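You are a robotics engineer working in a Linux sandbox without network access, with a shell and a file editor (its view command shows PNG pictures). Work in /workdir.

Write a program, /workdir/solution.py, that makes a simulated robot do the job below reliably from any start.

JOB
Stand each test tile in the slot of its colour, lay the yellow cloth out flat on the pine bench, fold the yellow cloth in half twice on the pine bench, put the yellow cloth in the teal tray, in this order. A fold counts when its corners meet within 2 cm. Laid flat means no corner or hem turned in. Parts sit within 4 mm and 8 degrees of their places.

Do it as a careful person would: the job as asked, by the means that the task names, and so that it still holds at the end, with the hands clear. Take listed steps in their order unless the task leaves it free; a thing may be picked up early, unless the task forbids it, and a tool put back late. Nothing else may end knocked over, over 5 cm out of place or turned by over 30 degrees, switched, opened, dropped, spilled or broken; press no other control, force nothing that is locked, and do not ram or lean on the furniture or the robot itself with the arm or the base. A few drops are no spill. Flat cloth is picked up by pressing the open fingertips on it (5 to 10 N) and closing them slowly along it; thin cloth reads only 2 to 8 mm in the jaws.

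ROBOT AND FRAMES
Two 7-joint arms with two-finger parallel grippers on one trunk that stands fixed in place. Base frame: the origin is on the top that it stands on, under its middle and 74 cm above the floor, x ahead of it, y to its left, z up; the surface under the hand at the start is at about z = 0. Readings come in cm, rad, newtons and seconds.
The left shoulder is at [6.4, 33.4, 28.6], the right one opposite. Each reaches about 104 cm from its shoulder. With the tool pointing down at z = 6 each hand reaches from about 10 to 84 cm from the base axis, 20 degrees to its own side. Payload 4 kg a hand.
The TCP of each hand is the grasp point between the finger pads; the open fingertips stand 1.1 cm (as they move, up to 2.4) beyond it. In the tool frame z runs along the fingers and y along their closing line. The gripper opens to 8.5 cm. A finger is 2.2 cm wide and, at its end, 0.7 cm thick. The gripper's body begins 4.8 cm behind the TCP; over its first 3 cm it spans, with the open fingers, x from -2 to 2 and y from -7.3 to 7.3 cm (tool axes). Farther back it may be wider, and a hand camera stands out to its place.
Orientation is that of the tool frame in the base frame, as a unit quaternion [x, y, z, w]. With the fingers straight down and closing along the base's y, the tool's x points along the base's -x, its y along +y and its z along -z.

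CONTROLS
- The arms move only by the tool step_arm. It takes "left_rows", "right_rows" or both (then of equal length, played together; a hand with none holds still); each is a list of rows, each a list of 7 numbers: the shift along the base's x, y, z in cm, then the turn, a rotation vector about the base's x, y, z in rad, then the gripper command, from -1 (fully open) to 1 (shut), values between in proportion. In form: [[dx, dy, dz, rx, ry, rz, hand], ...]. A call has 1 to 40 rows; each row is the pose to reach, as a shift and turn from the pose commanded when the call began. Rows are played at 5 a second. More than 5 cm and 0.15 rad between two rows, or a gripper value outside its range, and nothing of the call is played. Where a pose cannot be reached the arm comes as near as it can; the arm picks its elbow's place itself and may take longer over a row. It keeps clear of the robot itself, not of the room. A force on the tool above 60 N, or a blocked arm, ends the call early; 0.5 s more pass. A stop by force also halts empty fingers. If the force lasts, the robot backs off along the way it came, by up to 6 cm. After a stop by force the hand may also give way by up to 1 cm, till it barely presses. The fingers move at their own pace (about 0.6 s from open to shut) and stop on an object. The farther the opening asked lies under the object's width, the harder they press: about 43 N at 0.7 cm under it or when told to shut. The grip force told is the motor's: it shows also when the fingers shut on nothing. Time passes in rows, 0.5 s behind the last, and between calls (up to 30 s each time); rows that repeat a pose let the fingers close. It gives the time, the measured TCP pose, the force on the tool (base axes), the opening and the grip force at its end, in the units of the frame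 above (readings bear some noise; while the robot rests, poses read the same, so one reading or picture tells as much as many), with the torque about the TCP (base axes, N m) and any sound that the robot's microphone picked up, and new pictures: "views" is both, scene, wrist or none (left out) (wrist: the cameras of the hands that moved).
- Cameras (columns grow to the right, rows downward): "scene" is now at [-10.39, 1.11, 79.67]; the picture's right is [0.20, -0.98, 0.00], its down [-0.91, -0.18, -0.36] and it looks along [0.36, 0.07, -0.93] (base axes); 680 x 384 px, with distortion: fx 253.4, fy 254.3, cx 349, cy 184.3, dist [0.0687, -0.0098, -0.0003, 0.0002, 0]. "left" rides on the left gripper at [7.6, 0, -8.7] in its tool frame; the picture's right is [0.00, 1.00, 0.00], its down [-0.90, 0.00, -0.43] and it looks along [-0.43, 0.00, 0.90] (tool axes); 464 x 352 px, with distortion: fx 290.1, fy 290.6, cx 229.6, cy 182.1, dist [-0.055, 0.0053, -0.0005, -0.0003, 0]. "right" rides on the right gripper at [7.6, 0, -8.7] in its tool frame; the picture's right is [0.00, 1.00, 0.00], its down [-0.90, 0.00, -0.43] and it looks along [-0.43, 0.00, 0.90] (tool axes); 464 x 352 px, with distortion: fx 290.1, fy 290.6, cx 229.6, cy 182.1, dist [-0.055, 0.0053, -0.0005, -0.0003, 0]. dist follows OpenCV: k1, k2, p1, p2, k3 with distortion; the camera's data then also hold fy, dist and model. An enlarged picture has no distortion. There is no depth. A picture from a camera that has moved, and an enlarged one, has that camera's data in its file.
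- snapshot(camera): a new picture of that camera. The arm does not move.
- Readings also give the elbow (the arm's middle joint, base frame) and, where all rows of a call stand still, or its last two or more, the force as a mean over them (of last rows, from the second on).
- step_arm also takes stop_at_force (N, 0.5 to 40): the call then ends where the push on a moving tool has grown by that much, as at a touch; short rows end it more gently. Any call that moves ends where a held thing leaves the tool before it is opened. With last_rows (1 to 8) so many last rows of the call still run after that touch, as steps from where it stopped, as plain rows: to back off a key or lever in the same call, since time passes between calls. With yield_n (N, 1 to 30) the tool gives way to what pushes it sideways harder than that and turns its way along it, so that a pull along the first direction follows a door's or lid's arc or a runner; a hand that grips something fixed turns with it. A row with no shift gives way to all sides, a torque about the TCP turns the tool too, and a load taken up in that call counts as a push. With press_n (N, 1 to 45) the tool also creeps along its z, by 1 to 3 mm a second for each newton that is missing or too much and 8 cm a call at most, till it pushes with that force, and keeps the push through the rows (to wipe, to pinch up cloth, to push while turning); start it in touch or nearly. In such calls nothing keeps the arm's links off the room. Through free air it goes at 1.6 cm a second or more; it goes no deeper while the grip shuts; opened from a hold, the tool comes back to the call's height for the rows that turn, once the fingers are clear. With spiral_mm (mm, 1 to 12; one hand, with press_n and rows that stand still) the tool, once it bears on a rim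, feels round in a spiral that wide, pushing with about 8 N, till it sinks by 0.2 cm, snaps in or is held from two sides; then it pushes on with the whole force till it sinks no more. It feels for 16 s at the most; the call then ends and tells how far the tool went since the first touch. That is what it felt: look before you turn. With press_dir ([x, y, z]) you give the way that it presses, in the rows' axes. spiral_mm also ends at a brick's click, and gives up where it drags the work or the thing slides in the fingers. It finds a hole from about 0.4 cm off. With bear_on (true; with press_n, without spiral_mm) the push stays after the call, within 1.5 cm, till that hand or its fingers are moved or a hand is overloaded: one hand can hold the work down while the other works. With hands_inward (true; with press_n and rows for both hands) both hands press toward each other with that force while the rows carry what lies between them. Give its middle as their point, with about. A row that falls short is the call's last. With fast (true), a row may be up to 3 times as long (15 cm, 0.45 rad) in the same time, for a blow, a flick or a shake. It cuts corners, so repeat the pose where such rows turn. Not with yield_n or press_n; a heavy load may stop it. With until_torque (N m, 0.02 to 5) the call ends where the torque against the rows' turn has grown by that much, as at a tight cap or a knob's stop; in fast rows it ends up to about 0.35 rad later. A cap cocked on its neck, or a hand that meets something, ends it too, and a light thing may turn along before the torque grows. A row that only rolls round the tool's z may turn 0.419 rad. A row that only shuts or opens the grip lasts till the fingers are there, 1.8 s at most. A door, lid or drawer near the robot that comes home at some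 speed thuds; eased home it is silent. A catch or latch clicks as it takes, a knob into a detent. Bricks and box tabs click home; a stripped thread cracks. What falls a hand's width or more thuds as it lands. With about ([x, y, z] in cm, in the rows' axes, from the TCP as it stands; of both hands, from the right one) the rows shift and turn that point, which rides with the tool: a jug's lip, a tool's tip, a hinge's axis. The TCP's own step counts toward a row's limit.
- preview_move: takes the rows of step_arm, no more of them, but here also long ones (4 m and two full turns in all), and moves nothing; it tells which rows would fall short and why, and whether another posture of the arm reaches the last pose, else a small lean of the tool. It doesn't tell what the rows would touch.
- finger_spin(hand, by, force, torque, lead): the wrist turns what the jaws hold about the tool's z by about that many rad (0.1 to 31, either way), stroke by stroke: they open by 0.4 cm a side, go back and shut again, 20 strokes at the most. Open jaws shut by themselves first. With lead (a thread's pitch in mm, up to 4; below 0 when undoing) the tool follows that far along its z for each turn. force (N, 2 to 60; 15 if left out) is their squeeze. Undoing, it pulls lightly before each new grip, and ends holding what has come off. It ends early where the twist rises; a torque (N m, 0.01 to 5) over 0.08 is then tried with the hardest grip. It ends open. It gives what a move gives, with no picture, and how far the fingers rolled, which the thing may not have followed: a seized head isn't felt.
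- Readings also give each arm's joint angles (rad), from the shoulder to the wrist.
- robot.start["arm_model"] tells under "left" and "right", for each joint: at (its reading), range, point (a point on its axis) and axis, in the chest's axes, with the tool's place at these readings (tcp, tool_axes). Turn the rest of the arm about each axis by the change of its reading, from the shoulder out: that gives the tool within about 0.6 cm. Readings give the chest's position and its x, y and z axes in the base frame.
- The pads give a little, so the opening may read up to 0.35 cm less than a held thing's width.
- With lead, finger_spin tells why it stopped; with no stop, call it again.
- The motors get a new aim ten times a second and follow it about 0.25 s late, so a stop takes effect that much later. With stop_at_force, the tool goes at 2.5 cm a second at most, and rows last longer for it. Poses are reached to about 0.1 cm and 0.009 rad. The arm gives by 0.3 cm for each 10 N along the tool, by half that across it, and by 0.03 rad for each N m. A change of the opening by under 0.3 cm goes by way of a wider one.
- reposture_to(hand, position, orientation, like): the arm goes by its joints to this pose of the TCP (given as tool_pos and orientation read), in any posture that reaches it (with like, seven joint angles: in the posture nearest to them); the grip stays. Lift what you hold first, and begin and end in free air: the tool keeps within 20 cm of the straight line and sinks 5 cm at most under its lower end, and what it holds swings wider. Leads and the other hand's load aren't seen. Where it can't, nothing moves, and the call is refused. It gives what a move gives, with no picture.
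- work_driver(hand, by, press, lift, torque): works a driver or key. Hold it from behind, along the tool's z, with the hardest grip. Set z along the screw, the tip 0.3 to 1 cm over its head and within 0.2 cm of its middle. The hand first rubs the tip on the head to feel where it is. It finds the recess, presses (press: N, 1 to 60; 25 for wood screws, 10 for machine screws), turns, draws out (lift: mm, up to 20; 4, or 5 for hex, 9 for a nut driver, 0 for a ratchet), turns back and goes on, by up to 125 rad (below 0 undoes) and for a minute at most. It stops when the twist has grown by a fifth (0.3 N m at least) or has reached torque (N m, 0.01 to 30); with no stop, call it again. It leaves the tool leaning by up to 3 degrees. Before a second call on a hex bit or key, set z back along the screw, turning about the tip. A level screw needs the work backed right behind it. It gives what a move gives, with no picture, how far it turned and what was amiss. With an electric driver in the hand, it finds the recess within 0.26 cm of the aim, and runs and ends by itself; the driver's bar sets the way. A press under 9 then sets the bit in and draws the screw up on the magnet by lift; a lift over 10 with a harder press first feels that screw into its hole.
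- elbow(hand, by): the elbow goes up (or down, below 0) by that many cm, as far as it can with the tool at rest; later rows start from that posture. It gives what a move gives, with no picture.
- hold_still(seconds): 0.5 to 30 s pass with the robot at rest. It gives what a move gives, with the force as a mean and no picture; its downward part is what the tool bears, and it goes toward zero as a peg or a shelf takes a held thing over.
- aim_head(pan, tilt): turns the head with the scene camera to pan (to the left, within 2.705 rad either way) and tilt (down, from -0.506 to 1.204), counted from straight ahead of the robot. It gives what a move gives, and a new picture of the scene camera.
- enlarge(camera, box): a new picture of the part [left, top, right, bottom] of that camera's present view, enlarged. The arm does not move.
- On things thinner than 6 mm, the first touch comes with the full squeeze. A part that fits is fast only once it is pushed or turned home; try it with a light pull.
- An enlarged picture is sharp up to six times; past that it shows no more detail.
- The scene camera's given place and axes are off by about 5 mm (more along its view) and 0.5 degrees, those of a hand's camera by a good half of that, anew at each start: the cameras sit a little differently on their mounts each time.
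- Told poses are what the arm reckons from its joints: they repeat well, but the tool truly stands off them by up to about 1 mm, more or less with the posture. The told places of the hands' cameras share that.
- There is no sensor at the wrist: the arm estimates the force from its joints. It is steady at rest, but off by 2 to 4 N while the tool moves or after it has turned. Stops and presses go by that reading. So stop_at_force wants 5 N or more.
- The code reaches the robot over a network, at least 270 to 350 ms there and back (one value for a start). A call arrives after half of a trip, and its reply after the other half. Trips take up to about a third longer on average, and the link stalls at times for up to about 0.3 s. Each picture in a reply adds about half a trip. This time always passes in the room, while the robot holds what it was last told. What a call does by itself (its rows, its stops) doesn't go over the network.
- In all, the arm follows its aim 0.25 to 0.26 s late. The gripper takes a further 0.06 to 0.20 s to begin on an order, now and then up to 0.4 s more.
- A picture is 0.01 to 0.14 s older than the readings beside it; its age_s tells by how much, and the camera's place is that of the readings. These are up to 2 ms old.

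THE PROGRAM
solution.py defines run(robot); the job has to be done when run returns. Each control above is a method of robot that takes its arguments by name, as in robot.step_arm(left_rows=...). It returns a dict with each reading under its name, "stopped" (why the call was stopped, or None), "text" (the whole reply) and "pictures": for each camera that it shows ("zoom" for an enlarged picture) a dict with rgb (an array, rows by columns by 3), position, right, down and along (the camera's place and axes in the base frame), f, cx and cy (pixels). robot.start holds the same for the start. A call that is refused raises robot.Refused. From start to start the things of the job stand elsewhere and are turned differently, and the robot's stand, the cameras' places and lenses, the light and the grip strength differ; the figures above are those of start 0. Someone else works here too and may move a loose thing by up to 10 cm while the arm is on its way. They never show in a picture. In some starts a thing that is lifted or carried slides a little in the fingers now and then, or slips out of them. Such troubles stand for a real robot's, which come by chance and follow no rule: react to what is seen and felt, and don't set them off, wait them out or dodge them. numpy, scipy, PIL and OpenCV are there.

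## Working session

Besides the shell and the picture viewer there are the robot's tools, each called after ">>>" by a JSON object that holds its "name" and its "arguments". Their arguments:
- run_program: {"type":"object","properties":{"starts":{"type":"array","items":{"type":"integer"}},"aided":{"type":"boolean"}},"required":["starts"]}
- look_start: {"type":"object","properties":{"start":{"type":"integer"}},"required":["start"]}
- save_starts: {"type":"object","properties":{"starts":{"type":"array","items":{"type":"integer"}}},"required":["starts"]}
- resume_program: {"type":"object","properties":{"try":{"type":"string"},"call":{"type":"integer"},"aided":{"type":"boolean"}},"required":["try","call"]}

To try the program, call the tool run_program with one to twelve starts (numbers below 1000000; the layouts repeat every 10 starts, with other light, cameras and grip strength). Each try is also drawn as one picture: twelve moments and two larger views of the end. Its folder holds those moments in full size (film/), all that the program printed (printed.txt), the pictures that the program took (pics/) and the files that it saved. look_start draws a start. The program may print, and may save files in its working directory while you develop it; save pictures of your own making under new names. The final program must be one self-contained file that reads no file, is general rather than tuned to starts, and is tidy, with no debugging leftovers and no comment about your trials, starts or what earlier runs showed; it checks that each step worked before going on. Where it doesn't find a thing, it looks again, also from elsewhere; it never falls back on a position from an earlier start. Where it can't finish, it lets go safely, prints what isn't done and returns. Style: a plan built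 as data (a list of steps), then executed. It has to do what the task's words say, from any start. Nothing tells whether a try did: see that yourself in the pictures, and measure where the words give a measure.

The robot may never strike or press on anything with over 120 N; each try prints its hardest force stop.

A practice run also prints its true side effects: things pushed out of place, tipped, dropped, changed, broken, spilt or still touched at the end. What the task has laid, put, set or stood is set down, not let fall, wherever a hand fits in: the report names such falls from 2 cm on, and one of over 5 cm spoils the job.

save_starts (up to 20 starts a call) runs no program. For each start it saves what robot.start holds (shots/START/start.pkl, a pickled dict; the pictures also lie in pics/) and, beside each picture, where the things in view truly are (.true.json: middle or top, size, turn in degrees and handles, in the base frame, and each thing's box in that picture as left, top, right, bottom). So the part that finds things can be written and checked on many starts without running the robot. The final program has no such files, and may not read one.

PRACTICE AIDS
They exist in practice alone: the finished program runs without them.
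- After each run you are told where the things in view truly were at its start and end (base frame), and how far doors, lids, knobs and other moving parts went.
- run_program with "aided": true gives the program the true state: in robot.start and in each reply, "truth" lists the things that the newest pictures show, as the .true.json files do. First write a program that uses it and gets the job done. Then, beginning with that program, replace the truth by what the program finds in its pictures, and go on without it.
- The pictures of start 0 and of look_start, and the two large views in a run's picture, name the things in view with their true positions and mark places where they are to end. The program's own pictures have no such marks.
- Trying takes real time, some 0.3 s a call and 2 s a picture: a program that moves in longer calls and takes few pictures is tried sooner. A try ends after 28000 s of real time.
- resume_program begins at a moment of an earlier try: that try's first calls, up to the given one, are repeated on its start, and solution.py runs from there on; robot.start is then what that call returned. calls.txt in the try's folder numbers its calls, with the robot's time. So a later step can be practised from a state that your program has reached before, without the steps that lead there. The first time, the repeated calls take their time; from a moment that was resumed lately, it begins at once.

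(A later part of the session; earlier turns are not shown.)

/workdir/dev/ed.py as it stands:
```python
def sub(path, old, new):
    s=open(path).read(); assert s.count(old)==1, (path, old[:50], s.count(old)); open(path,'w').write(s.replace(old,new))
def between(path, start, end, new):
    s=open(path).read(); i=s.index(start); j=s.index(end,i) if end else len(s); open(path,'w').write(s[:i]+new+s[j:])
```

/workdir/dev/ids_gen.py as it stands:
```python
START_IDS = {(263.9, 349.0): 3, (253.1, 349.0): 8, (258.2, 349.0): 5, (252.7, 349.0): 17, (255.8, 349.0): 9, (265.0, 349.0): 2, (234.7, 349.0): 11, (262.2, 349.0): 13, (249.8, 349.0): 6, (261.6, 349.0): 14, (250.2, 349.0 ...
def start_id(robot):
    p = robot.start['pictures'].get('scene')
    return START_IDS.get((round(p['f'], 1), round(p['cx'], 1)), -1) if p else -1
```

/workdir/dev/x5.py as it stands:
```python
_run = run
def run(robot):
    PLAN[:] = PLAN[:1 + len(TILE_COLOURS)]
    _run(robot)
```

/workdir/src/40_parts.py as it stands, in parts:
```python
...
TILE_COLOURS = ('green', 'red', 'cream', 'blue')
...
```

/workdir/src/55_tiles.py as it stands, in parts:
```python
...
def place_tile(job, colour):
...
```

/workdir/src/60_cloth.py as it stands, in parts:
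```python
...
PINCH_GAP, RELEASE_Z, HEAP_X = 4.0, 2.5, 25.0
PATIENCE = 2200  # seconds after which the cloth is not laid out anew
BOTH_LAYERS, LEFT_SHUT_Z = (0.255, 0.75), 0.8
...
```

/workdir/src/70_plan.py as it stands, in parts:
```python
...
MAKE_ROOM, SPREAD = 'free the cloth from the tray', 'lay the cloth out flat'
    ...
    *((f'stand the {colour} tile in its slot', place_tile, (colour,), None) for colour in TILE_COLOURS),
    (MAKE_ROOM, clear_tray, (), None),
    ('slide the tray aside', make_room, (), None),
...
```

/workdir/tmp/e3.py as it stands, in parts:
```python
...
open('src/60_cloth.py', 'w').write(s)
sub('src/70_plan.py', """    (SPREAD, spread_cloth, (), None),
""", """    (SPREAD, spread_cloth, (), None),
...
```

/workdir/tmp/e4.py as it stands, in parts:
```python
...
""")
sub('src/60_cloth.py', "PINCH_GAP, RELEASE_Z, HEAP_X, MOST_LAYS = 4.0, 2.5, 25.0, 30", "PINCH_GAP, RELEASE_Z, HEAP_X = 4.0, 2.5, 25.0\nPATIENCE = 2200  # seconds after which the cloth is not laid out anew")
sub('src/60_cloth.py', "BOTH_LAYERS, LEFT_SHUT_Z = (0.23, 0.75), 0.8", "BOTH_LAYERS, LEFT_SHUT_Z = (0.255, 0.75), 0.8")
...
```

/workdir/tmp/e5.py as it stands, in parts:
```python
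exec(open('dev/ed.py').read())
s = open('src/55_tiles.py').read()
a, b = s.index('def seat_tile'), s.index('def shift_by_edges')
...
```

```bash
cd /workdir; cat > tmp/e6.py <<'E'
exec(open('dev/ed.py').read())
s = open('src/55_tiles.py').read().rstrip('\n')
open('src/55_tiles.py', 'w').write(s + '''


def check_tiles(job):
    """Look at all tiles again, since placing one may have disturbed another."""
    for colour in TILE_COLOURS:
        place_tile(job, colour)


''')
sub('src/70_plan.py', "    (MAKE_ROOM, clear_tray", "    ('see that all tiles stand in their slots', check_tiles, (), None),\n    (MAKE_ROOM, clear_tray")
sub('src/60_cloth.py', "PATIENCE = 2200", "PATIENCE = 1800")
sub('dev/x5.py', "1 + len", "2 + len")
E
python3 tmp/e6.py; dev/build.sh dev/x5.py
```

```text
(no output)
```

>>> {"name": "run_program", "arguments": {"starts": [108,109,110,111,112,113,114,115,116,117,118,119], "aided": true}}

```text
start 108: the program ran to its end; ended at 105 s after 44 calls; force stops 0; side effects: none; picture: runs/048_start108/film.png
truly, at the start (base frame, cm): curing rest middle [38.5, -77.0, 2.3], turned 88.0 degrees; green test tile middle [35.4, -90.0, 3.9], turned 88.0 degrees; red test tile middle [46.5, -90.3, 3.9], turned 88.0 degrees; cream test tile middle [29.8, -89.8, 3.9], turned 88.0 degrees; blue test tile middle [40.9, -90.1, 3.9], turned 88.0 degrees; yellow cloth middle [23.9, -29.1, 1.7], its own corners [[25.1, -27.3, 1.4], [36.5, -29.5, 0.9], [19.9, -35.1, 0.1], [12.4, -24.5, 0.1]], 28% lying open; pine bench top [17.0, -39.2, 0.0], turned -90.0 degrees; linen tray top [45.9, -34.2, 0.4], turned 93.0 degrees; curing leaflet middle [3.4, -68.5, 13.3], turned 105.0 degrees; blue work shorts middle [40.1, 1.9, 3.4],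 its own corners (two of the hem, then the upper outer ends) [[44.7, 0.9, 0.1], [43.8, 13.8, 0.1], [33.4, 13.7, 0.6], [30.8, -1.1, 0.2]], the middle of its top edge [38.1, 9.5, 0.1], 18% lying open; curing board middle [38.3, -83.0, 0.5], turned 88.0 degrees
truly, at the end (base frame, cm): curing rest middle [38.5, -77.0, 2.3], turned 88.0 degrees; green test tile middle [45.4, -77.3, 5.1], turned 88.0 degrees; red test tile middle [40.8, -77.0, 5.1], turned 88.0 degrees; cream test tile middle [36.2, -76.9, 5.1], turned 89.0 degrees; blue test tile middle [31.6, -76.9, 5.1], turned 89.0 degrees; yellow cloth middle [23.9, -29.1, 1.7], its own corners [[25.1, -27.3, 1.4], [36.5, -29.5, 0.9], [19.9, -35.1, 0.1], [12.4, -24.5, 0.1]], 28% lying open; pine bench top [17.0, -39.2, 0.0], turned -90.0 degrees; linen tray top [45.9, -34.2, 0.4], turned 93.0 degrees; curing board middle [38.3, -83.0, 0.5], turned 88.0 degrees; blue work shorts middle [40.1, 1.9, 3.4], its own corners (two of the hem, then the upper outer ends) [[44.7, 0.9, 0.1], [43.8, 13.8, 0.1], [33.4, 13.7, 0.6], [30.8, -1.1, 0.2]], the middle of its top edge [38.1, 9.5, 0.1], 18% lying open; folded blue shorts middle [33.9, 44.5, 2.4], turned 91.0 degrees; folded blue shorts middle [34.7, 44.8, 0.8], turned 89.0 degrees; curing leaflet middle [3.4, -68.5, 13.3], turned 105.0 degrees
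The job is done.

start 109: the program ran to its end; ended at 147 s after 65 calls; force stops 0; side effects: none; picture: runs/048_start109/film.png
truly, at the start (base frame, cm): curing rest middle [38.6, -63.2, 2.3], turned 84.0 degrees; green test tile middle [34.4, -75.8, 3.9], turned 84.0 degrees; red test tile middle [45.5, -77.1, 3.9], turned 84.0 degrees; cream test tile middle [28.8, -75.2, 3.9], turned 84.0 degrees; blue test tile middle [39.9, -76.4, 3.9], turned 84.0 degrees; yellow cloth middle [23.9, -14.1, 1.7], its own corners [[25.1, -12.3, 1.4], [36.3, -14.5, 0.9], [19.9, -20.1, 0.1], [12.4, -9.5, 0.1]], 28% lying open; pine bench top [17.0, -24.2, 0.0], turned -90.0 degrees; linen tray top [46.8, -18.6, 0.4], turned 92.0 degrees; curing leaflet middle [1.6, -63.5, 13.3], turned 71.0 degrees; teal tray middle [46.8, -18.6, 1.3], turned 92.0 degrees; curing board middle [37.9, -69.2, 0.5], turned 84.0 degrees; blue work shorts middle [40.1, 16.9, 3.4], its own corners (two of the hem, then the upper outer ends) [[44.7, 15.9, 0.1], [43.8, 28.8, 0.1], [33.4, 28.7, 0.6], [30.8, 13.9, 0.2]], the middle of its top edge [38.1, 24.5, 0.1], 18% lying open
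truly, at the end (base frame, cm): curing rest middle [38.6, -63.3, 2.3], turned 83.0 degrees; green test tile middle [45.5, -64.1, 5.1], turned 84.0 degrees; red test tile middle [41.0, -63.5, 5.1], turned 84.0 degrees; cream test tile middle [36.4, -63.0, 5.1], turned 84.0 degrees; blue test tile middle [31.8, -62.5, 5.1], turned 83.0 degrees; yellow cloth middle [23.9, -14.1, 1.7], its own corners [[25.1, -12.3, 1.4], [36.3, -14.5, 0.9], [19.9, -20.1, 0.1], [12.4, -9.5, 0.1]], 28% lying open; pine bench top [17.0, -24.2, 0.0], turned -90.0 degrees; linen tray top [46.8, -18.6, 0.4], turned 92.0 degrees; blue work shorts middle [40.1, 16.9, 3.4], its own corners (two of the hem, then the upper outer ends) [[44.7, 15.9, 0.1], [43.8, 28.8, 0.1], [33.4, 28.7, 0.6], [30.8, 13.9, 0.2]], the middle of its top edge [38.1, 24.5, 0.1], 18% lying open; curing board middle [37.9, -69.2, 0.5], turned 84.0 degrees; folded blue shorts middle [33.9, 59.5, 2.4], turned 91.0 degrees; folded blue shorts middle [34.7, 59.8, 0.8], turned 89.0 degrees; curing leaflet middle [1.6, -63.5, 13.3], turned 71.0 degrees
The job is done.

start 110: the program ran to its end; ended at 112 s after 45 calls; force stops 0; side effects: none; picture: runs/048_start110/film.png
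truly, at the start (base frame, cm): curing rest middle [38.8, -63.7, 2.3], turned 99.0 degrees; green test tile middle [38.0, -77.0, 3.9], turned 99.0 degrees; red test tile middle [49.1, -75.3, 3.9], turned 99.0 degrees; cream test tile middle [32.5, -77.9, 3.9], turned 99.0 degrees; blue test tile middle [43.6, -76.2, 3.9], turned 99.0 degrees; yellow cloth middle [23.9, -14.1, 1.7], its own corners [[25.1, -12.3, 1.4], [36.3, -14.5, 0.9], [19.9, -20.1, 0.1], [12.4, -9.5, 0.1]], 28% lying open; pine bench top [17.0, -24.2, 0.0], turned -90.0 degrees; linen tray top [46.9, -17.4, 0.4], turned 89.0 degrees; teal tray middle [46.9, -17.4, 1.3], turned 89.0 degrees; curing leaflet middle [3.8, -61.2, 13.3], turned 95.0 degrees; blue work shorts middle [40.1, 16.9, 3.4], its own corners (two of the hem, then the upper outer ends) [[44.7, 15.9, 0.1], [43.8, 28.8, 0.1], [33.4, 28.7, 0.6], [30.8, 13.9, 0.2]], the middle of its top edge [38.1, 24.5, 0.1], 18% lying open; curing board middle [39.7, -69.7, 0.5], turned 99.0 degrees
truly, at the end (base frame, cm): curing rest middle [38.9, -63.7, 2.3], turned 99.0 degrees; green test tile middle [45.8, -62.7, 5.1], turned 98.0 degrees; red test tile middle [41.3, -63.3, 5.1], turned 99.0 degrees; cream test tile middle [36.7, -64.1, 5.1], turned 99.0 degrees; blue test tile middle [32.2, -64.8, 5.1], turned 98.0 degrees; yellow cloth middle [23.9, -14.1, 1.7], its own corners [[25.1, -12.3, 1.4], [36.3, -14.5, 0.9], [19.9, -20.1, 0.1], [12.4, -9.5, 0.1]], 28% lying open; pine bench top [17.0, -24.2, 0.0], turned -90.0 degrees; linen tray top [46.9, -17.4, 0.4], turned 89.0 degrees; blue work shorts middle [40.1, 16.9, 3.4], its own corners (two of the hem, then the upper outer ends) [[44.7, 15.9, 0.1], [43.8, 28.8, 0.1], [33.4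, 28.7, 0.6], [30.8, 13.9, 0.2]], the middle of its top edge [38.1, 24.5, 0.1], 18% lying open; curing board middle [39.7, -69.7, 0.5], turned 99.0 degrees; folded blue shorts middle [33.9, 59.5, 2.4], turned 91.0 degrees; curing leaflet middle [3.8, -61.2, 13.3], turned 95.0 degrees; folded blue shorts middle [34.7, 59.8, 0.8], turned 89.0 degrees
The job is done.

start 111: the program ran to its end; ended at 109 s after 44 calls; force stops 0; side effects: none; picture: runs/048_start111/film.png
truly, at the start (base frame, cm): curing rest middle [37.5, -77.3, 2.3], turned 85.0 degrees; green test tile middle [33.5, -90.0, 3.9], turned 85.0 degrees; red test tile middle [44.6, -91.0, 3.9], turned 85.0 degrees; cream test tile middle [27.9, -89.4, 3.9], turned 85.0 degrees; blue test tile middle [39.1, -90.5, 3.9], turned 85.0 degrees; yellow cloth middle [23.9, -29.1, 1.7], its own corners [[25.1, -27.3, 1.4], [36.3, -29.5, 0.9], [19.9, -35.1, 0.1], [12.4, -24.5, 0.1]], 28% lying open; pine bench top [17.0, -39.2, 0.0], turned -90.0 degrees; linen tray top [46.8, -30.9, 0.4], turned 93.0 degrees; curing leaflet middle [9.1, -81.9, 13.3], turned 91.0 degrees; blue work shorts middle [40.1, 1.9, 3.4], its own corners (two of the hem, then the upper outer ends) [[44.7, 0.9, 0.1], [43.8, 13.8, 0.1], [33.4, 13.7, 0.6], [30.8, -1.1, 0.2]], the middle of its top edge [38.1, 9.5, 0.1], 18% lying open; teal tray middle [46.8, -30.9, 1.3], turned 93.0 degrees; curing board middle [36.9, -83.3, 0.5], turned 85.0 degrees
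truly, at the end (base frame, cm): curing rest middle [37.5, -77.1, 2.3], turned 85.0 degrees; green test tile middle [44.4, -77.6, 5.1], turned 85.0 degrees; red test tile middle [39.9, -77.2, 5.1], turned 86.0 degrees; cream test tile middle [35.3, -77.0, 5.1], turned 85.0 degrees; blue test tile middle [30.7, -76.6, 5.1], turned 86.0 degrees; yellow cloth middle [23.9, -29.1, 1.7], its own corners [[25.1, -27.3, 1.4], [36.3, -29.5, 0.9], [19.9, -35.1, 0.1], [12.4, -24.5, 0.1]], 28% lying open; pine bench top [17.0, -39.2, 0.0], turned -90.0 degrees; linen tray top [46.8, -30.9, 0.4], turned 93.0 degrees; curing board middle [36.9, -83.3, 0.5], turned 85.0 degrees; blue work shorts middle [40.1, 1.9, 3.4], its own corners (two of the hem, then the upper outer ends) [[44.7, 0.9, 0.1], [43.8, 13.8, 0.1], [33.4, 13.7, 0.6], [30.8, -1.1, 0.2]], the middle of its top edge [38.1, 9.5, 0.1], 18% lying open; curing leaflet middle [9.1, -81.9, 13.3], turned 91.0 degrees; folded blue shorts middle [33.9, 44.5, 2.4], turned 91.0 degrees; folded blue shorts middle [34.7, 44.8, 0.8], turned 89.0 degrees
The job is done.

start 112: the program ran to its end; ended at 109 s after 44 calls; force stops 0; side effects: none; picture: runs/048_start112/film.png
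truly, at the start (base frame, cm): curing rest middle [41.4, -61.9, 2.3], turned 82.0 degrees; green test tile middle [36.8, -74.4, 3.9], turned 82.0 degrees; red test tile middle [47.9, -76.0, 3.9], turned 82.0 degrees; cream test tile middle [31.2, -73.6, 3.9], turned 82.0 degrees; blue test tile middle [42.3, -75.2, 3.9], turned 82.0 degrees; yellow cloth middle [23.9, -14.1, 1.7], its own corners [[25.1, -12.3, 1.4], [36.4, -14.5, 0.9], [19.9, -20.1, 0.1], [12.4, -9.5, 0.1]], 28% lying open; pine bench top [17.0, -24.2, 0.0], turned -90.0 degrees; linen tray top [45.5, -18.0, 0.4], turned 90.0 degrees; curing leaflet middle [10.6, -63.7, 13.3], turned 100.0 degrees; curing board middle [40.5, -67.9, 0.5], turned 82.0 degrees; teal tray middle [45.5, -18.0, 1.3], turned 90.0 degrees; blue work shorts middle [40.1, 16.9, 3.4], its own corners (two of the hem, then the upper outer ends) [[44.7, 15.9, 0.1], [43.8, 28.8, 0.1], [33.4, 28.7, 0.6], [30.8, 13.9, 0.2]], the middle of its top edge [38.1, 24.5, 0.1], 18% lying open
truly, at the end (base frame, cm): curing rest middle [41.4, -61.9, 2.3], turned 82.0 degrees; green test tile middle [48.3, -62.9, 5.1], turned 82.0 degrees; red test tile middle [43.6, -62.3, 5.1], turned 82.0 degrees; cream test tile middle [39.1, -61.6, 5.1], turned 81.0 degrees; blue test tile middle [34.6, -60.9, 5.1], turned 82.0 degrees; yellow cloth middle [23.9, -14.1, 1.7], its own corners [[25.1, -12.3, 1.4], [36.4, -14.5, 0.9], [19.9, -20.1, 0.1], [12.4, -9.5, 0.1]], 28% lying open; pine bench top [17.0, -24.2, 0.0], turned -90.0 degrees; linen tray top [45.5, -18.0, 0.4], turned 90.0 degrees; blue work shorts middle [40.1, 16.9, 3.4], its own corners (two of the hem, then the upper outer ends) [[44.7, 15.9, 0.1], [43.8, 28.8, 0.1], [33.4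, 28.7, 0.6], [30.8, 13.9, 0.2]], the middle of its top edge [38.1, 24.5, 0.1], 18% lying open; curing board middle [40.5, -67.9, 0.5], turned 82.0 degrees; curing leaflet middle [10.6, -63.7, 13.3], turned 100.0 degrees; folded blue shorts middle [33.9, 59.5, 2.4], turned 91.0 degrees; folded blue shorts middle [34.7, 59.8, 0.8], turned 89.0 degrees
The job is done.

start 113: the program ran to its end; ended at 124 s after 51 calls; force stops 0; side effects: none; picture: runs/048_start113/film.png
truly, at the start (base frame, cm): curing rest middle [42.1, -60.9, 2.3], turned 88.0 degrees; green test tile middle [38.8, -73.8, 3.9], turned 88.0 degrees; red test tile middle [50.0, -74.2, 3.9], turned 88.0 degrees; cream test tile middle [33.2, -73.6, 3.9], turned 88.0 degrees; blue test tile middle [44.4, -74.0, 3.9], turned 88.0 degrees; yellow cloth middle [23.9, -14.1, 1.7], its own corners [[25.1, -12.3, 1.4], [36.3, -14.5, 0.9], [19.9, -20.1, 0.1], [12.4, -9.5, 0.1]], 28% lying open; pine bench top [17.0, -24.2, 0.0], turned -90.0 degrees; linen tray top [47.2, -14.5, 0.4], turned 89.0 degrees; curing leaflet middle [8.7, -62.9, 13.3], turned 109.0 degrees; teal tray middle [47.2, -14.5, 1.3], turned 89.0 degrees; curing board middle [41.9, -66.9, 0.5], turned 88.0 degrees; blue work shorts middle [40.1, 16.9, 3.4], its own corners (two of the hem, then the upper outer ends) [[44.7, 15.9, 0.1], [43.8, 28.8, 0.1], [33.4, 28.7, 0.6], [30.8, 13.9, 0.2]], the middle of its top edge [38.1, 24.5, 0.1], 18% lying open
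truly, at the end (base frame, cm): curing rest middle [42.1, -60.9, 2.3], turned 88.0 degrees; green test tile middle [49.1, -61.1, 5.1], turned 88.0 degrees; red test tile middle [44.5, -60.9, 5.1], turned 88.0 degrees; cream test tile middle [39.9, -60.9, 5.1], turned 88.0 degrees; blue test tile middle [35.3, -60.6, 5.1], turned 88.0 degrees; yellow cloth middle [23.9, -14.1, 1.7], its own corners [[25.1, -12.3, 1.4], [36.3, -14.5, 0.9], [19.9, -20.1, 0.1], [12.4, -9.5, 0.1]], 28% lying open; pine bench top [17.0, -24.2, 0.0], turned -90.0 degrees; linen tray top [47.2, -14.5, 0.4], turned 89.0 degrees; blue work shorts middle [40.1, 16.9, 3.4], its own corners (two of the hem, then the upper outer ends) [[44.7, 15.9, 0.1], [43.8, 28.8, 0.1], [33.4, 28.7, 0.6], [30.8, 13.9, 0.2]], the middle of its top edge [38.1, 24.5, 0.1], 18% lying open; curing board middle [41.9, -66.9, 0.5], turned 88.0 degrees; curing leaflet middle [8.7, -62.9, 13.3], turned 109.0 degrees; folded blue shorts middle [33.9, 59.5, 2.4], turned 91.0 degrees; folded blue shorts middle [34.7, 59.8, 0.8], turned 89.0 degrees
The job is done.

start 114: the program ran to its end; ended at 112 s after 44 calls; force stops 0; side effects: none; picture: runs/048_start114/film.png
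truly, at the start (base frame, cm): curing rest middle [37.9, -75.7, 2.3], turned 92.0 degrees; green test tile middle [35.6, -88.8, 3.9], turned 92.0 degrees; red test tile middle [46.8, -88.4, 3.9], turned 92.0 degrees; cream test tile middle [30.0, -89.1, 3.9], turned 92.0 degrees; blue test tile middle [41.2, -88.6, 3.9], turned 92.0 degrees; yellow cloth middle [23.9, -29.1, 1.7], its own corners [[25.1, -27.3, 1.4], [36.3, -29.6, 1.0], [19.9, -35.1, 0.1], [12.4, -24.5, 0.1]], 28% lying open; pine bench top [17.0, -39.2, 0.0], turned -90.0 degrees; linen tray top [45.7, -32.9, 0.4], turned 88.0 degrees; curing leaflet middle [5.8, -74.9, 13.3], turned 104.0 degrees; blue work shorts middle [40.1, 1.9, 3.4], its own corners (two of the hem, then the upper outer ends) [[44.7, 0.9, 0.1], [43.8, 13.8, 0.1], [33.4, 13.7, 0.6], [30.8, -1.1, 0.2]], the middle of its top edge [38.1, 9.5, 0.1], 18% lying open; curing board middle [38.2, -81.7, 0.5], turned 92.0 degrees; teal tray middle [45.7, -32.9, 1.3], turned 88.0 degrees
truly, at the end (base frame, cm): curing rest middle [37.9, -75.7, 2.3], turned 92.0 degrees; green test tile middle [44.9, -75.5, 5.1], turned 93.0 degrees; red test tile middle [40.3, -75.7, 5.1], turned 92.0 degrees; cream test tile middle [35.6, -76.0, 5.1], turned 92.0 degrees; blue test tile middle [31.1, -76.1, 5.1], turned 92.0 degrees; yellow cloth middle [23.9, -29.1, 1.7], its own corners [[25.1, -27.3, 1.4], [36.3, -29.6, 1.0], [19.9, -35.1, 0.1], [12.4, -24.5, 0.1]], 28% lying open; pine bench top [17.0, -39.2, 0.0], turned -90.0 degrees; linen tray top [45.7, -32.9, 0.4], turned 88.0 degrees; curing board middle [38.2, -81.7, 0.5], turned 92.0 degrees; blue work shorts middle [40.1, 1.9, 3.4], its own corners (two of the hem, then the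 upper outer ends) [[44.7, 0.9, 0.1], [43.8, 13.8, 0.1], [33.4, 13.7, 0.6], [30.8, -1.1, 0.2]], the middle of its top edge [38.1, 9.5, 0.1], 18% lying open; folded blue shorts middle [33.9, 44.5, 2.4], turned 91.0 degrees; folded blue shorts middle [34.7, 44.8, 0.8], turned 89.0 degrees; curing leaflet middle [5.8, -74.9, 13.3], turned 104.0 degrees
The job is done.

start 115: the program ran to its end; ended at 108 s after 44 calls; force stops 0; side effects: none; picture: runs/048_start115/film.png
truly, at the start (base frame, cm): curing rest middle [42.7, -63.4, 2.3], turned 60.0 degrees; green test tile middle [33.7, -73.3, 3.9], turned 60.0 degrees; red test tile middle [43.4, -78.9, 3.9], turned 60.0 degrees; cream test tile middle [28.9, -70.4, 3.9], turned 60.0 degrees; blue test tile middle [38.5, -76.1, 3.9], turned 60.0 degrees; yellow cloth middle [23.9, -14.1, 1.7], its own corners [[25.1, -12.3, 1.4], [36.3, -14.5, 0.9], [19.9, -20.1, 0.1], [12.4, -9.5, 0.1]], 28% lying open; pine bench top [17.0, -24.2, 0.0], turned -90.0 degrees; linen tray top [45.5, -18.0, 0.4], turned 90.0 degrees; curing leaflet middle [9.7, -67.9, 13.3], turned 94.0 degrees; blue work shorts middle [40.1, 16.9, 3.4], its own corners (two of the hem, then the upper outer ends) [[44.7, 15.9, 0.1], [43.8, 28.8, 0.1], [33.4, 28.7, 0.6], [30.8, 13.9, 0.2]], the middle of its top edge [38.1, 24.5, 0.1], 18% lying open; teal tray middle [45.5, -18.0, 1.3], turned 90.0 degrees; curing board middle [39.7, -68.6, 0.5], turned 60.0 degrees
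truly, at the end (base frame, cm): curing rest middle [42.7, -63.5, 2.3], turned 60.0 degrees; green test tile middle [48.7, -67.0, 5.1], turned 60.0 degrees; red test tile middle [44.7, -64.6, 5.1], turned 60.0 degrees; cream test tile middle [40.8, -62.3, 5.1], turned 60.0 degrees; blue test tile middle [36.8, -60.0, 5.1], turned 60.0 degrees; yellow cloth middle [23.9, -14.1, 1.7], its own corners [[25.1, -12.3, 1.4], [36.3, -14.5, 0.9], [19.9, -20.1, 0.1], [12.4, -9.5, 0.1]], 28% lying open; pine bench top [17.0, -24.2, 0.0], turned -90.0 degrees; linen tray top [45.5, -18.0, 0.4], turned 90.0 degrees; blue work shorts middle [40.1, 16.9, 3.4], its own corners (two of the hem, then the upper outer ends) [[44.7, 15.9, 0.1], [43.8, 28.8, 0.1], [33.4, 28.7, 0.6], [30.8, 13.9, 0.2]], the middle of its top edge [38.1, 24.5, 0.1], 18% lying open; curing board middle [39.7, -68.6, 0.5], turned 60.0 degrees; curing leaflet middle [9.7, -67.9, 13.3], turned 94.0 degrees; folded blue shorts middle [33.9, 59.5, 2.4], turned 91.0 degrees; folded blue shorts middle [34.7, 59.8, 0.8], turned 89.0 degrees
The job is done.

start 116: the program ran to its end; ended at 108 s after 45 calls; force stops 0; side effects: none; picture: runs/048_start116/film.png
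truly, at the start (base frame, cm): curing rest middle [41.9, -60.8, 2.3], turned 88.0 degrees; green test tile middle [38.6, -73.7, 3.9], turned 88.0 degrees; red test tile middle [49.8, -74.1, 3.9], turned 88.0 degrees; cream test tile middle [33.0, -73.5, 3.9], turned 88.0 degrees; blue test tile middle [44.2, -73.9, 3.9], turned 88.0 degrees; yellow cloth middle [23.9, -14.1, 1.7], its own corners [[25.1, -12.3, 1.4], [36.4, -14.5, 0.9], [19.9, -20.1, 0.1], [12.4, -9.5, 0.1]], 28% lying open; pine bench top [17.0, -24.2, 0.0], turned -90.0 degrees; linen tray top [45.5, -18.0, 0.4], turned 90.0 degrees; curing leaflet middle [13.5, -63.6, 13.3], turned 87.0 degrees; teal tray middle [45.5, -18.0, 1.3], turned 90.0 degrees; curing board middle [41.7, -66.8, 0.5], turned 88.0 degrees; blue work shorts middle [40.1, 16.9, 3.4], its own corners (two of the hem, then the upper outer ends) [[44.7, 15.9, 0.1], [43.8, 28.8, 0.1], [33.4, 28.7, 0.6], [30.8, 13.9, 0.2]], the middle of its top edge [38.1, 24.5, 0.1], 18% lying open
truly, at the end (base frame, cm): curing rest middle [41.9, -60.8, 2.3], turned 88.0 degrees; green test tile middle [48.9, -61.1, 5.1], turned 88.0 degrees; red test tile middle [44.3, -60.9, 5.1], turned 88.0 degrees; cream test tile middle [39.7, -60.8, 5.1], turned 88.0 degrees; blue test tile middle [35.0, -60.6, 5.1], turned 88.0 degrees; yellow cloth middle [23.9, -14.1, 1.7], its own corners [[25.1, -12.3, 1.4], [36.4, -14.5, 0.9], [19.9, -20.1, 0.1], [12.4, -9.5, 0.1]], 28% lying open; pine bench top [17.0, -24.2, 0.0], turned -90.0 degrees; linen tray top [45.5, -18.0, 0.4], turned 90.0 degrees; blue work shorts middle [40.1, 16.9, 3.4], its own corners (two of the hem, then the upper outer ends) [[44.7, 15.9, 0.1], [43.8, 28.8, 0.1], [33.4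, 28.7, 0.6], [30.8, 13.9, 0.2]], the middle of its top edge [38.1, 24.5, 0.1], 18% lying open; curing board middle [41.7, -66.8, 0.5], turned 88.0 degrees; curing leaflet middle [13.5, -63.6, 13.3], turned 87.0 degrees; folded blue shorts middle [33.9, 59.5, 2.4], turned 91.0 degrees; folded blue shorts middle [34.7, 59.8, 0.8], turned 89.0 degrees
The job is done.

start 117: the program ran to its end; ended at 106 s after 44 calls; force stops 0; side effects: none; picture: runs/048_start117/film.png
truly, at the start (base frame, cm): curing rest middle [39.8, -63.8, 2.3], turned 96.0 degrees; green test tile middle [38.4, -77.0, 3.9], turned 96.0 degrees; red test tile middle [49.5, -75.8, 3.9], turned 96.0 degrees; cream test tile middle [32.8, -77.6, 3.9], turned 96.0 degrees; blue test tile middle [43.9, -76.4, 3.9], turned 96.0 degrees; yellow cloth middle [23.9, -14.1, 1.7], its own corners [[25.1, -12.3, 1.4], [36.3, -14.5, 0.9], [19.9, -20.1, 0.1], [12.4, -9.5, 0.1]], 28% lying open; pine bench top [17.0, -24.2, 0.0], turned -90.0 degrees; linen tray top [46.8, -17.4, 0.4], turned 92.0 degrees; curing leaflet middle [7.5, -63.2, 13.3], turned 80.0 degrees; blue work shorts middle [40.1, 16.9, 3.4], its own corners (two of the hem, then the upper outer ends) [[44.7, 15.9, 0.1], [43.8, 28.8, 0.1], [33.4, 28.7, 0.6], [30.8, 13.9, 0.2]], the middle of its top edge [38.1, 24.5, 0.1], 18% lying open; teal tray middle [46.8, -17.4, 1.3], turned 92.0 degrees; curing board middle [40.4, -69.7, 0.5], turned 96.0 degrees
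truly, at the end (base frame, cm): curing rest middle [39.8, -63.8, 2.3], turned 96.0 degrees; green test tile middle [46.6, -63.0, 5.1], turned 96.0 degrees; red test tile middle [42.2, -63.6, 5.1], turned 96.0 degrees; cream test tile middle [37.6, -64.1, 5.1], turned 96.0 degrees; blue test tile middle [32.9, -64.5, 5.1], turned 96.0 degrees; yellow cloth middle [23.9, -14.1, 1.7], its own corners [[25.1, -12.3, 1.4], [36.3, -14.5, 0.9], [19.9, -20.1, 0.1], [12.4, -9.5, 0.1]], 28% lying open; pine bench top [17.0, -24.2, 0.0], turned -90.0 degrees; linen tray top [46.8, -17.4, 0.4], turned 92.0 degrees; blue work shorts middle [40.1, 16.9, 3.4], its own corners (two of the hem, then the upper outer ends) [[44.7, 15.9, 0.1], [43.8, 28.8, 0.1], [33.4, 28.7, 0.6], [30.8, 13.9, 0.2]], the middle of its top edge [38.1, 24.5, 0.1], 18% lying open; curing board middle [40.4, -69.7, 0.5], turned 96.0 degrees; curing leaflet middle [7.5, -63.2, 13.3], turned 80.0 degrees; folded blue shorts middle [33.9, 59.5, 2.4], turned 91.0 degrees; folded blue shorts middle [34.7, 59.8, 0.8], turned 89.0 degrees
The job is done.

start 118: the program ran to its end; ended at 108 s after 44 calls; force stops 0; side effects: none; picture: runs/048_start118/film.png
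truly, at the start (base frame, cm): curing rest middle [38.5, -77.0, 2.3], turned 88.0 degrees; green test tile middle [35.3, -90.0, 3.9], turned 88.0 degrees; red test tile middle [46.5, -90.3, 3.9], turned 88.0 degrees; cream test tile middle [29.7, -89.8, 3.9], turned 88.0 degrees; blue test tile middle [40.9, -90.1, 3.9], turned 88.0 degrees; yellow cloth middle [23.9, -29.1, 1.7], its own corners [[25.1, -27.3, 1.4], [36.5, -29.5, 0.9], [19.9, -35.1, 0.1], [12.4, -24.5, 0.1]], 28% lying open; pine bench top [17.0, -39.2, 0.0], turned -90.0 degrees; linen tray top [45.9, -34.2, 0.4], turned 93.0 degrees; curing leaflet middle [3.4, -68.5, 13.3], turned 105.0 degrees; blue work shorts middle [40.1, 1.9, 3.4], its own corners (two of the hem, then the upper outer ends) [[44.7, 0.9, 0.1], [43.8, 13.8, 0.1], [33.4, 13.7, 0.6], [30.8, -1.1, 0.2]], the middle of its top edge [38.1, 9.5, 0.1], 18% lying open; curing board middle [38.3, -83.0, 0.5], turned 88.0 degrees
truly, at the end (base frame, cm): curing rest middle [38.5, -77.0, 2.3], turned 88.0 degrees; green test tile middle [45.4, -77.2, 5.1], turned 89.0 degrees; red test tile middle [40.8, -77.1, 5.1], turned 88.0 degrees; cream test tile middle [36.2, -77.0, 5.1], turned 89.0 degrees; blue test tile middle [31.6, -76.8, 5.1], turned 89.0 degrees; yellow cloth middle [23.9, -29.1, 1.7], its own corners [[25.1, -27.3, 1.4], [36.5, -29.5, 0.9], [19.9, -35.1, 0.1], [12.4, -24.5, 0.1]], 28% lying open; pine bench top [17.0, -39.2, 0.0], turned -90.0 degrees; linen tray top [45.9, -34.2, 0.4], turned 93.0 degrees; curing board middle [38.3, -83.0, 0.5], turned 88.0 degrees; blue work shorts middle [40.1, 1.9, 3.4], its own corners (two of the hem, then the upper outer ends) [[44.7, 0.9, 0.1], [43.8, 13.8, 0.1], [33.4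, 13.7, 0.6], [30.8, -1.1, 0.2]], the middle of its top edge [38.1, 9.5, 0.1], 18% lying open; folded blue shorts middle [33.9, 44.5, 2.4], turned 91.0 degrees; folded blue shorts middle [34.7, 44.8, 0.8], turned 89.0 degrees; curing leaflet middle [3.4, -68.5, 13.3], turned 105.0 degrees
The job is done.

start 119: the program ran to its end; ended at 108 s after 44 calls; force stops 0; side effects: none; picture: runs/048_start119/film.png
truly, at the start (base frame, cm): curing rest middle [38.6, -63.2, 2.3], turned 84.0 degrees; green test tile middle [34.3, -75.8, 3.9], turned 84.0 degrees; red test tile middle [45.5, -77.1, 3.9], turned 84.0 degrees; cream test tile middle [28.8, -75.2, 3.9], turned 84.0 degrees; blue test tile middle [39.9, -76.4, 3.9], turned 84.0 degrees; yellow cloth middle [23.9, -14.1, 1.7], its own corners [[25.1, -12.3, 1.4], [36.3, -14.5, 0.9], [19.9, -20.1, 0.1], [12.4, -9.5, 0.1]], 28% lying open; pine bench top [17.0, -24.2, 0.0], turned -90.0 degrees; linen tray top [46.8, -18.6, 0.4], turned 92.0 degrees; curing leaflet middle [1.5, -63.5, 13.3], turned 71.0 degrees; curing board middle [37.9, -69.2, 0.5], turned 84.0 degrees; teal tray middle [46.8, -18.6, 1.3], turned 92.0 degrees; blue work shorts middle [40.1, 16.9, 3.4], its own corners (two of the hem, then the upper outer ends) [[44.7, 15.9, 0.1], [43.8, 28.8, 0.1], [33.4, 28.7, 0.6], [30.8, 13.9, 0.2]], the middle of its top edge [38.1, 24.5, 0.1], 18% lying open
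truly, at the end (base frame, cm): curing rest middle [38.5, -63.2, 2.3], turned 84.0 degrees; green test tile middle [45.3, -64.1, 5.1], turned 84.0 degrees; red test tile middle [40.7, -63.4, 5.1], turned 84.0 degrees; cream test tile middle [36.1, -63.1, 5.1], turned 84.0 degrees; blue test tile middle [31.6, -62.5, 5.1], turned 84.0 degrees; yellow cloth middle [23.9, -14.1, 1.7], its own corners [[25.1, -12.3, 1.4], [36.3, -14.5, 0.9], [19.9, -20.1, 0.1], [12.4, -9.5, 0.1]], 28% lying open; pine bench top [17.0, -24.2, 0.0], turned -90.0 degrees; linen tray top [46.8, -18.6, 0.4], turned 92.0 degrees; blue work shorts middle [40.1, 16.9, 3.4], its own corners (two of the hem, then the upper outer ends) [[44.7, 15.9, 0.1], [43.8, 28.8, 0.1], [33.4, 28.7, 0.6], [30.8, 13.9, 0.2]], the middle of its top edge [38.1, 24.5, 0.1], 18% lying open; curing board middle [37.9, -69.2, 0.5], turned 84.0 degrees; folded blue shorts middle [33.9, 59.5, 2.4], turned 91.0 degrees; folded blue shorts middle [34.7, 59.8, 0.8], turned 89.0 degrees; curing leaflet middle [1.5, -63.5, 13.3], turned 71.0 degrees
The job is done.
```

```bash
cd /workdir; cat dev/build.sh; dev/build.sh; wc -l solution.py; python3 -m pyflakes solution.py; grep -n "truth\|open(\|savez\|imwrite\|pickle" solution.py
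```

```text
#!/bin/bash
# dev/build.sh extra...   (no args: the final program)
cd /workdir
if [ $# = 0 ]; then cat src/*.py > solution.py; else cat src/*.py dev/ids_gen.py dev/draw.py dev/hooks.py "$@" > solution.py; fi
python3 -m py_compile solution.py && python3 -m pyflakes solution.py 2>/dev/null | head
1627 solution.py
python3.13: No module named pyflakes
```

```bash
cd /workdir; cat src/70_plan.py; nproc; uptime
```

```text
# ---------------------------------------------------------------- the plan

MAKE_ROOM, SPREAD = 'free the cloth from the tray', 'lay the cloth out flat'
# Each step: what it does, its action and arguments, and the step to go back to if the cloth ends askew.
PLAN = [
    ('find the rest', find_rest, (), None),
    *((f'stand the {colour} tile in its slot', place_tile, (colour,), None) for colour in TILE_COLOURS),
    ('see that all tiles stand in their slots', check_tiles, (), None),
    (MAKE_ROOM, clear_tray, (), None),
    ('slide the tray aside', make_room, (), None),
    (SPREAD, spread_cloth, (), None),
    ('draw the cloth square', square_up, (), None),
    ('fold the cloth in half', fold, (first_crease, pinch, WHOLE, STRIP, 0.8), SPREAD),
    ('fold the cloth in half again', fold, (second_crease, pinch_layers, STRIP, PACKET, 0.95), SPREAD),
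    ('slide the tray back', return_tray, (), None),
    ('put the cloth in the tray', stow, (), MAKE_ROOM),
]
MOST_SETBACKS = 5


def withdraw(job):
    """Open the hands and take them up and apart."""
    job.let_go(HANDS)
    job.rig.part()


def run(robot):
    job, names, index, setbacks = Job(robot), [step[0] for step in PLAN], 0, 0
    while index < len(PLAN):
        name, action, arguments, back_to = PLAN[index]
        try:
            action(job, *arguments)
            index += 1
        except (Trouble, robot.Refused) as trouble:
            print(f'Could not {name}: {trouble}.')
            setbacks += 1
            if setbacks > MOST_SETBACKS or not isinstance(trouble, (Askew, robot.Refused)):
                break
            withdraw(job)
            if isinstance(trouble, Askew):
                index = names.index(back_to)
    withdraw(job)
    print('Not done: ' + '; '.join(names[index:]) + '.' if index < len(PLAN) else 'The job is done.')
2
 16:23:08 up 20:21,  0 users,  load average: 0.08, 0.22, 0.13
```

```bash
cd /workdir; python3 - <<'E'
exec(open('dev/ed.py').read())
sub('src/70_plan.py',"        except (Trouble, robot.Refused) as trouble:\n","        except Exception as trouble:\n")
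E
dev/build.sh; tail -22 solution.py; grep -n "def let_go" -A22 solution.py; grep -n "def part" -A16 solution.py; cp solution.py tmp/final_049.py
```

```text
    """Open the hands and take them up and apart."""
    job.let_go(HANDS)
    job.rig.part()


def run(robot):
    job, names, index, setbacks = Job(robot), [step[0] for step in PLAN], 0, 0
    while index < len(PLAN):
        name, action, arguments, back_to = PLAN[index]
        try:
            action(job, *arguments)
            index += 1
        except Exception as trouble:
            print(f'Could not {name}: {trouble}.')
            setbacks += 1
            if setbacks > MOST_SETBACKS or not isinstance(trouble, (Askew, robot.Refused)):
                break
            withdraw(job)
            if isinstance(trouble, Askew):
                index = names.index(back_to)
    withdraw(job)
    print('Not done: ' + '; '.join(names[index:]) + '.' if index < len(PLAN) else 'The job is done.')
857:    def let_go(self, hands, gap=4.0):
858-        aims = {hand: altered(self.rig.aim[hand], gap=max(gap, self.rig.aim[hand][6])) for hand in hands}
859-        self.rig.move({hand: [p, p, p, altered(p, z=max(p[2], HOVER_Z + 2))] for hand, p in aims.items()},
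860-                      despite_loss=True)
861-
862-
863-def slide_tray(job, tray, goal):
864-    """Take the tray by its rim and slide it until its middle is at the goal."""
865-    rig = job.rig
866-    for side in (1, 1, -1, -1):
867-        middle, axis, _ = tray.rectangle()
868-        if length(goal - middle) < 1:
869-            return
870-        grip = pose(middle + side * across(axis) * (TRAY_HALF - 0.2), 1.0, heading(axis) + PI, gap=3.4)
871-        if job.hover({'right': grip}, tray, 2.0) and rig.move({'right': grip}, step=2.5):
872-            rig.move({'right': altered(grip, gap=0)}, hold=2)
873-            if rig.gap('right') > 0.1:
874-                end = pose(goal + [0, side * (TRAY_HALF - 0.2)], grip[2])
875-                arrived = rig.move({'right': end}, step=2.2)
876-                job.last_seen['tray'] = goal + rig.aim['right'][:2] - end[:2]
877-                if arrived and rig.gap('right') > 0.1:
878-                    return job.let_go(['right'], 2.5)
879-        job.let_go(['right'], 2.5)
281:    def part(self):
282-        """Take the hands away from each other, one after the other."""
283-        for hand in HANDS:
284-            now = self.aim[hand]
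285-            away = altered(now, xy=now[:2] + 8 * OUTWARD[hand], z=max(now[2], TRAVEL_Z - 4))
286-            self.move({hand: eased(hand, away)})
287-
288-    def picture(self, camera):
289-        """The picture that came with the last call, or else a new one."""
290-        if camera not in (self.state.get('pictures') or {}):
291-            self.call('snapshot', camera=camera)
292-        picture = dict(self.state['pictures'][camera])
293-        picture['position'] = np.array(picture['position'], float)
294-        if camera in HANDS:
295-            picture['gap'] = self.gap(camera)
296-        return corrected(picture, self.camera_error) if camera == 'right' else picture
297-
```

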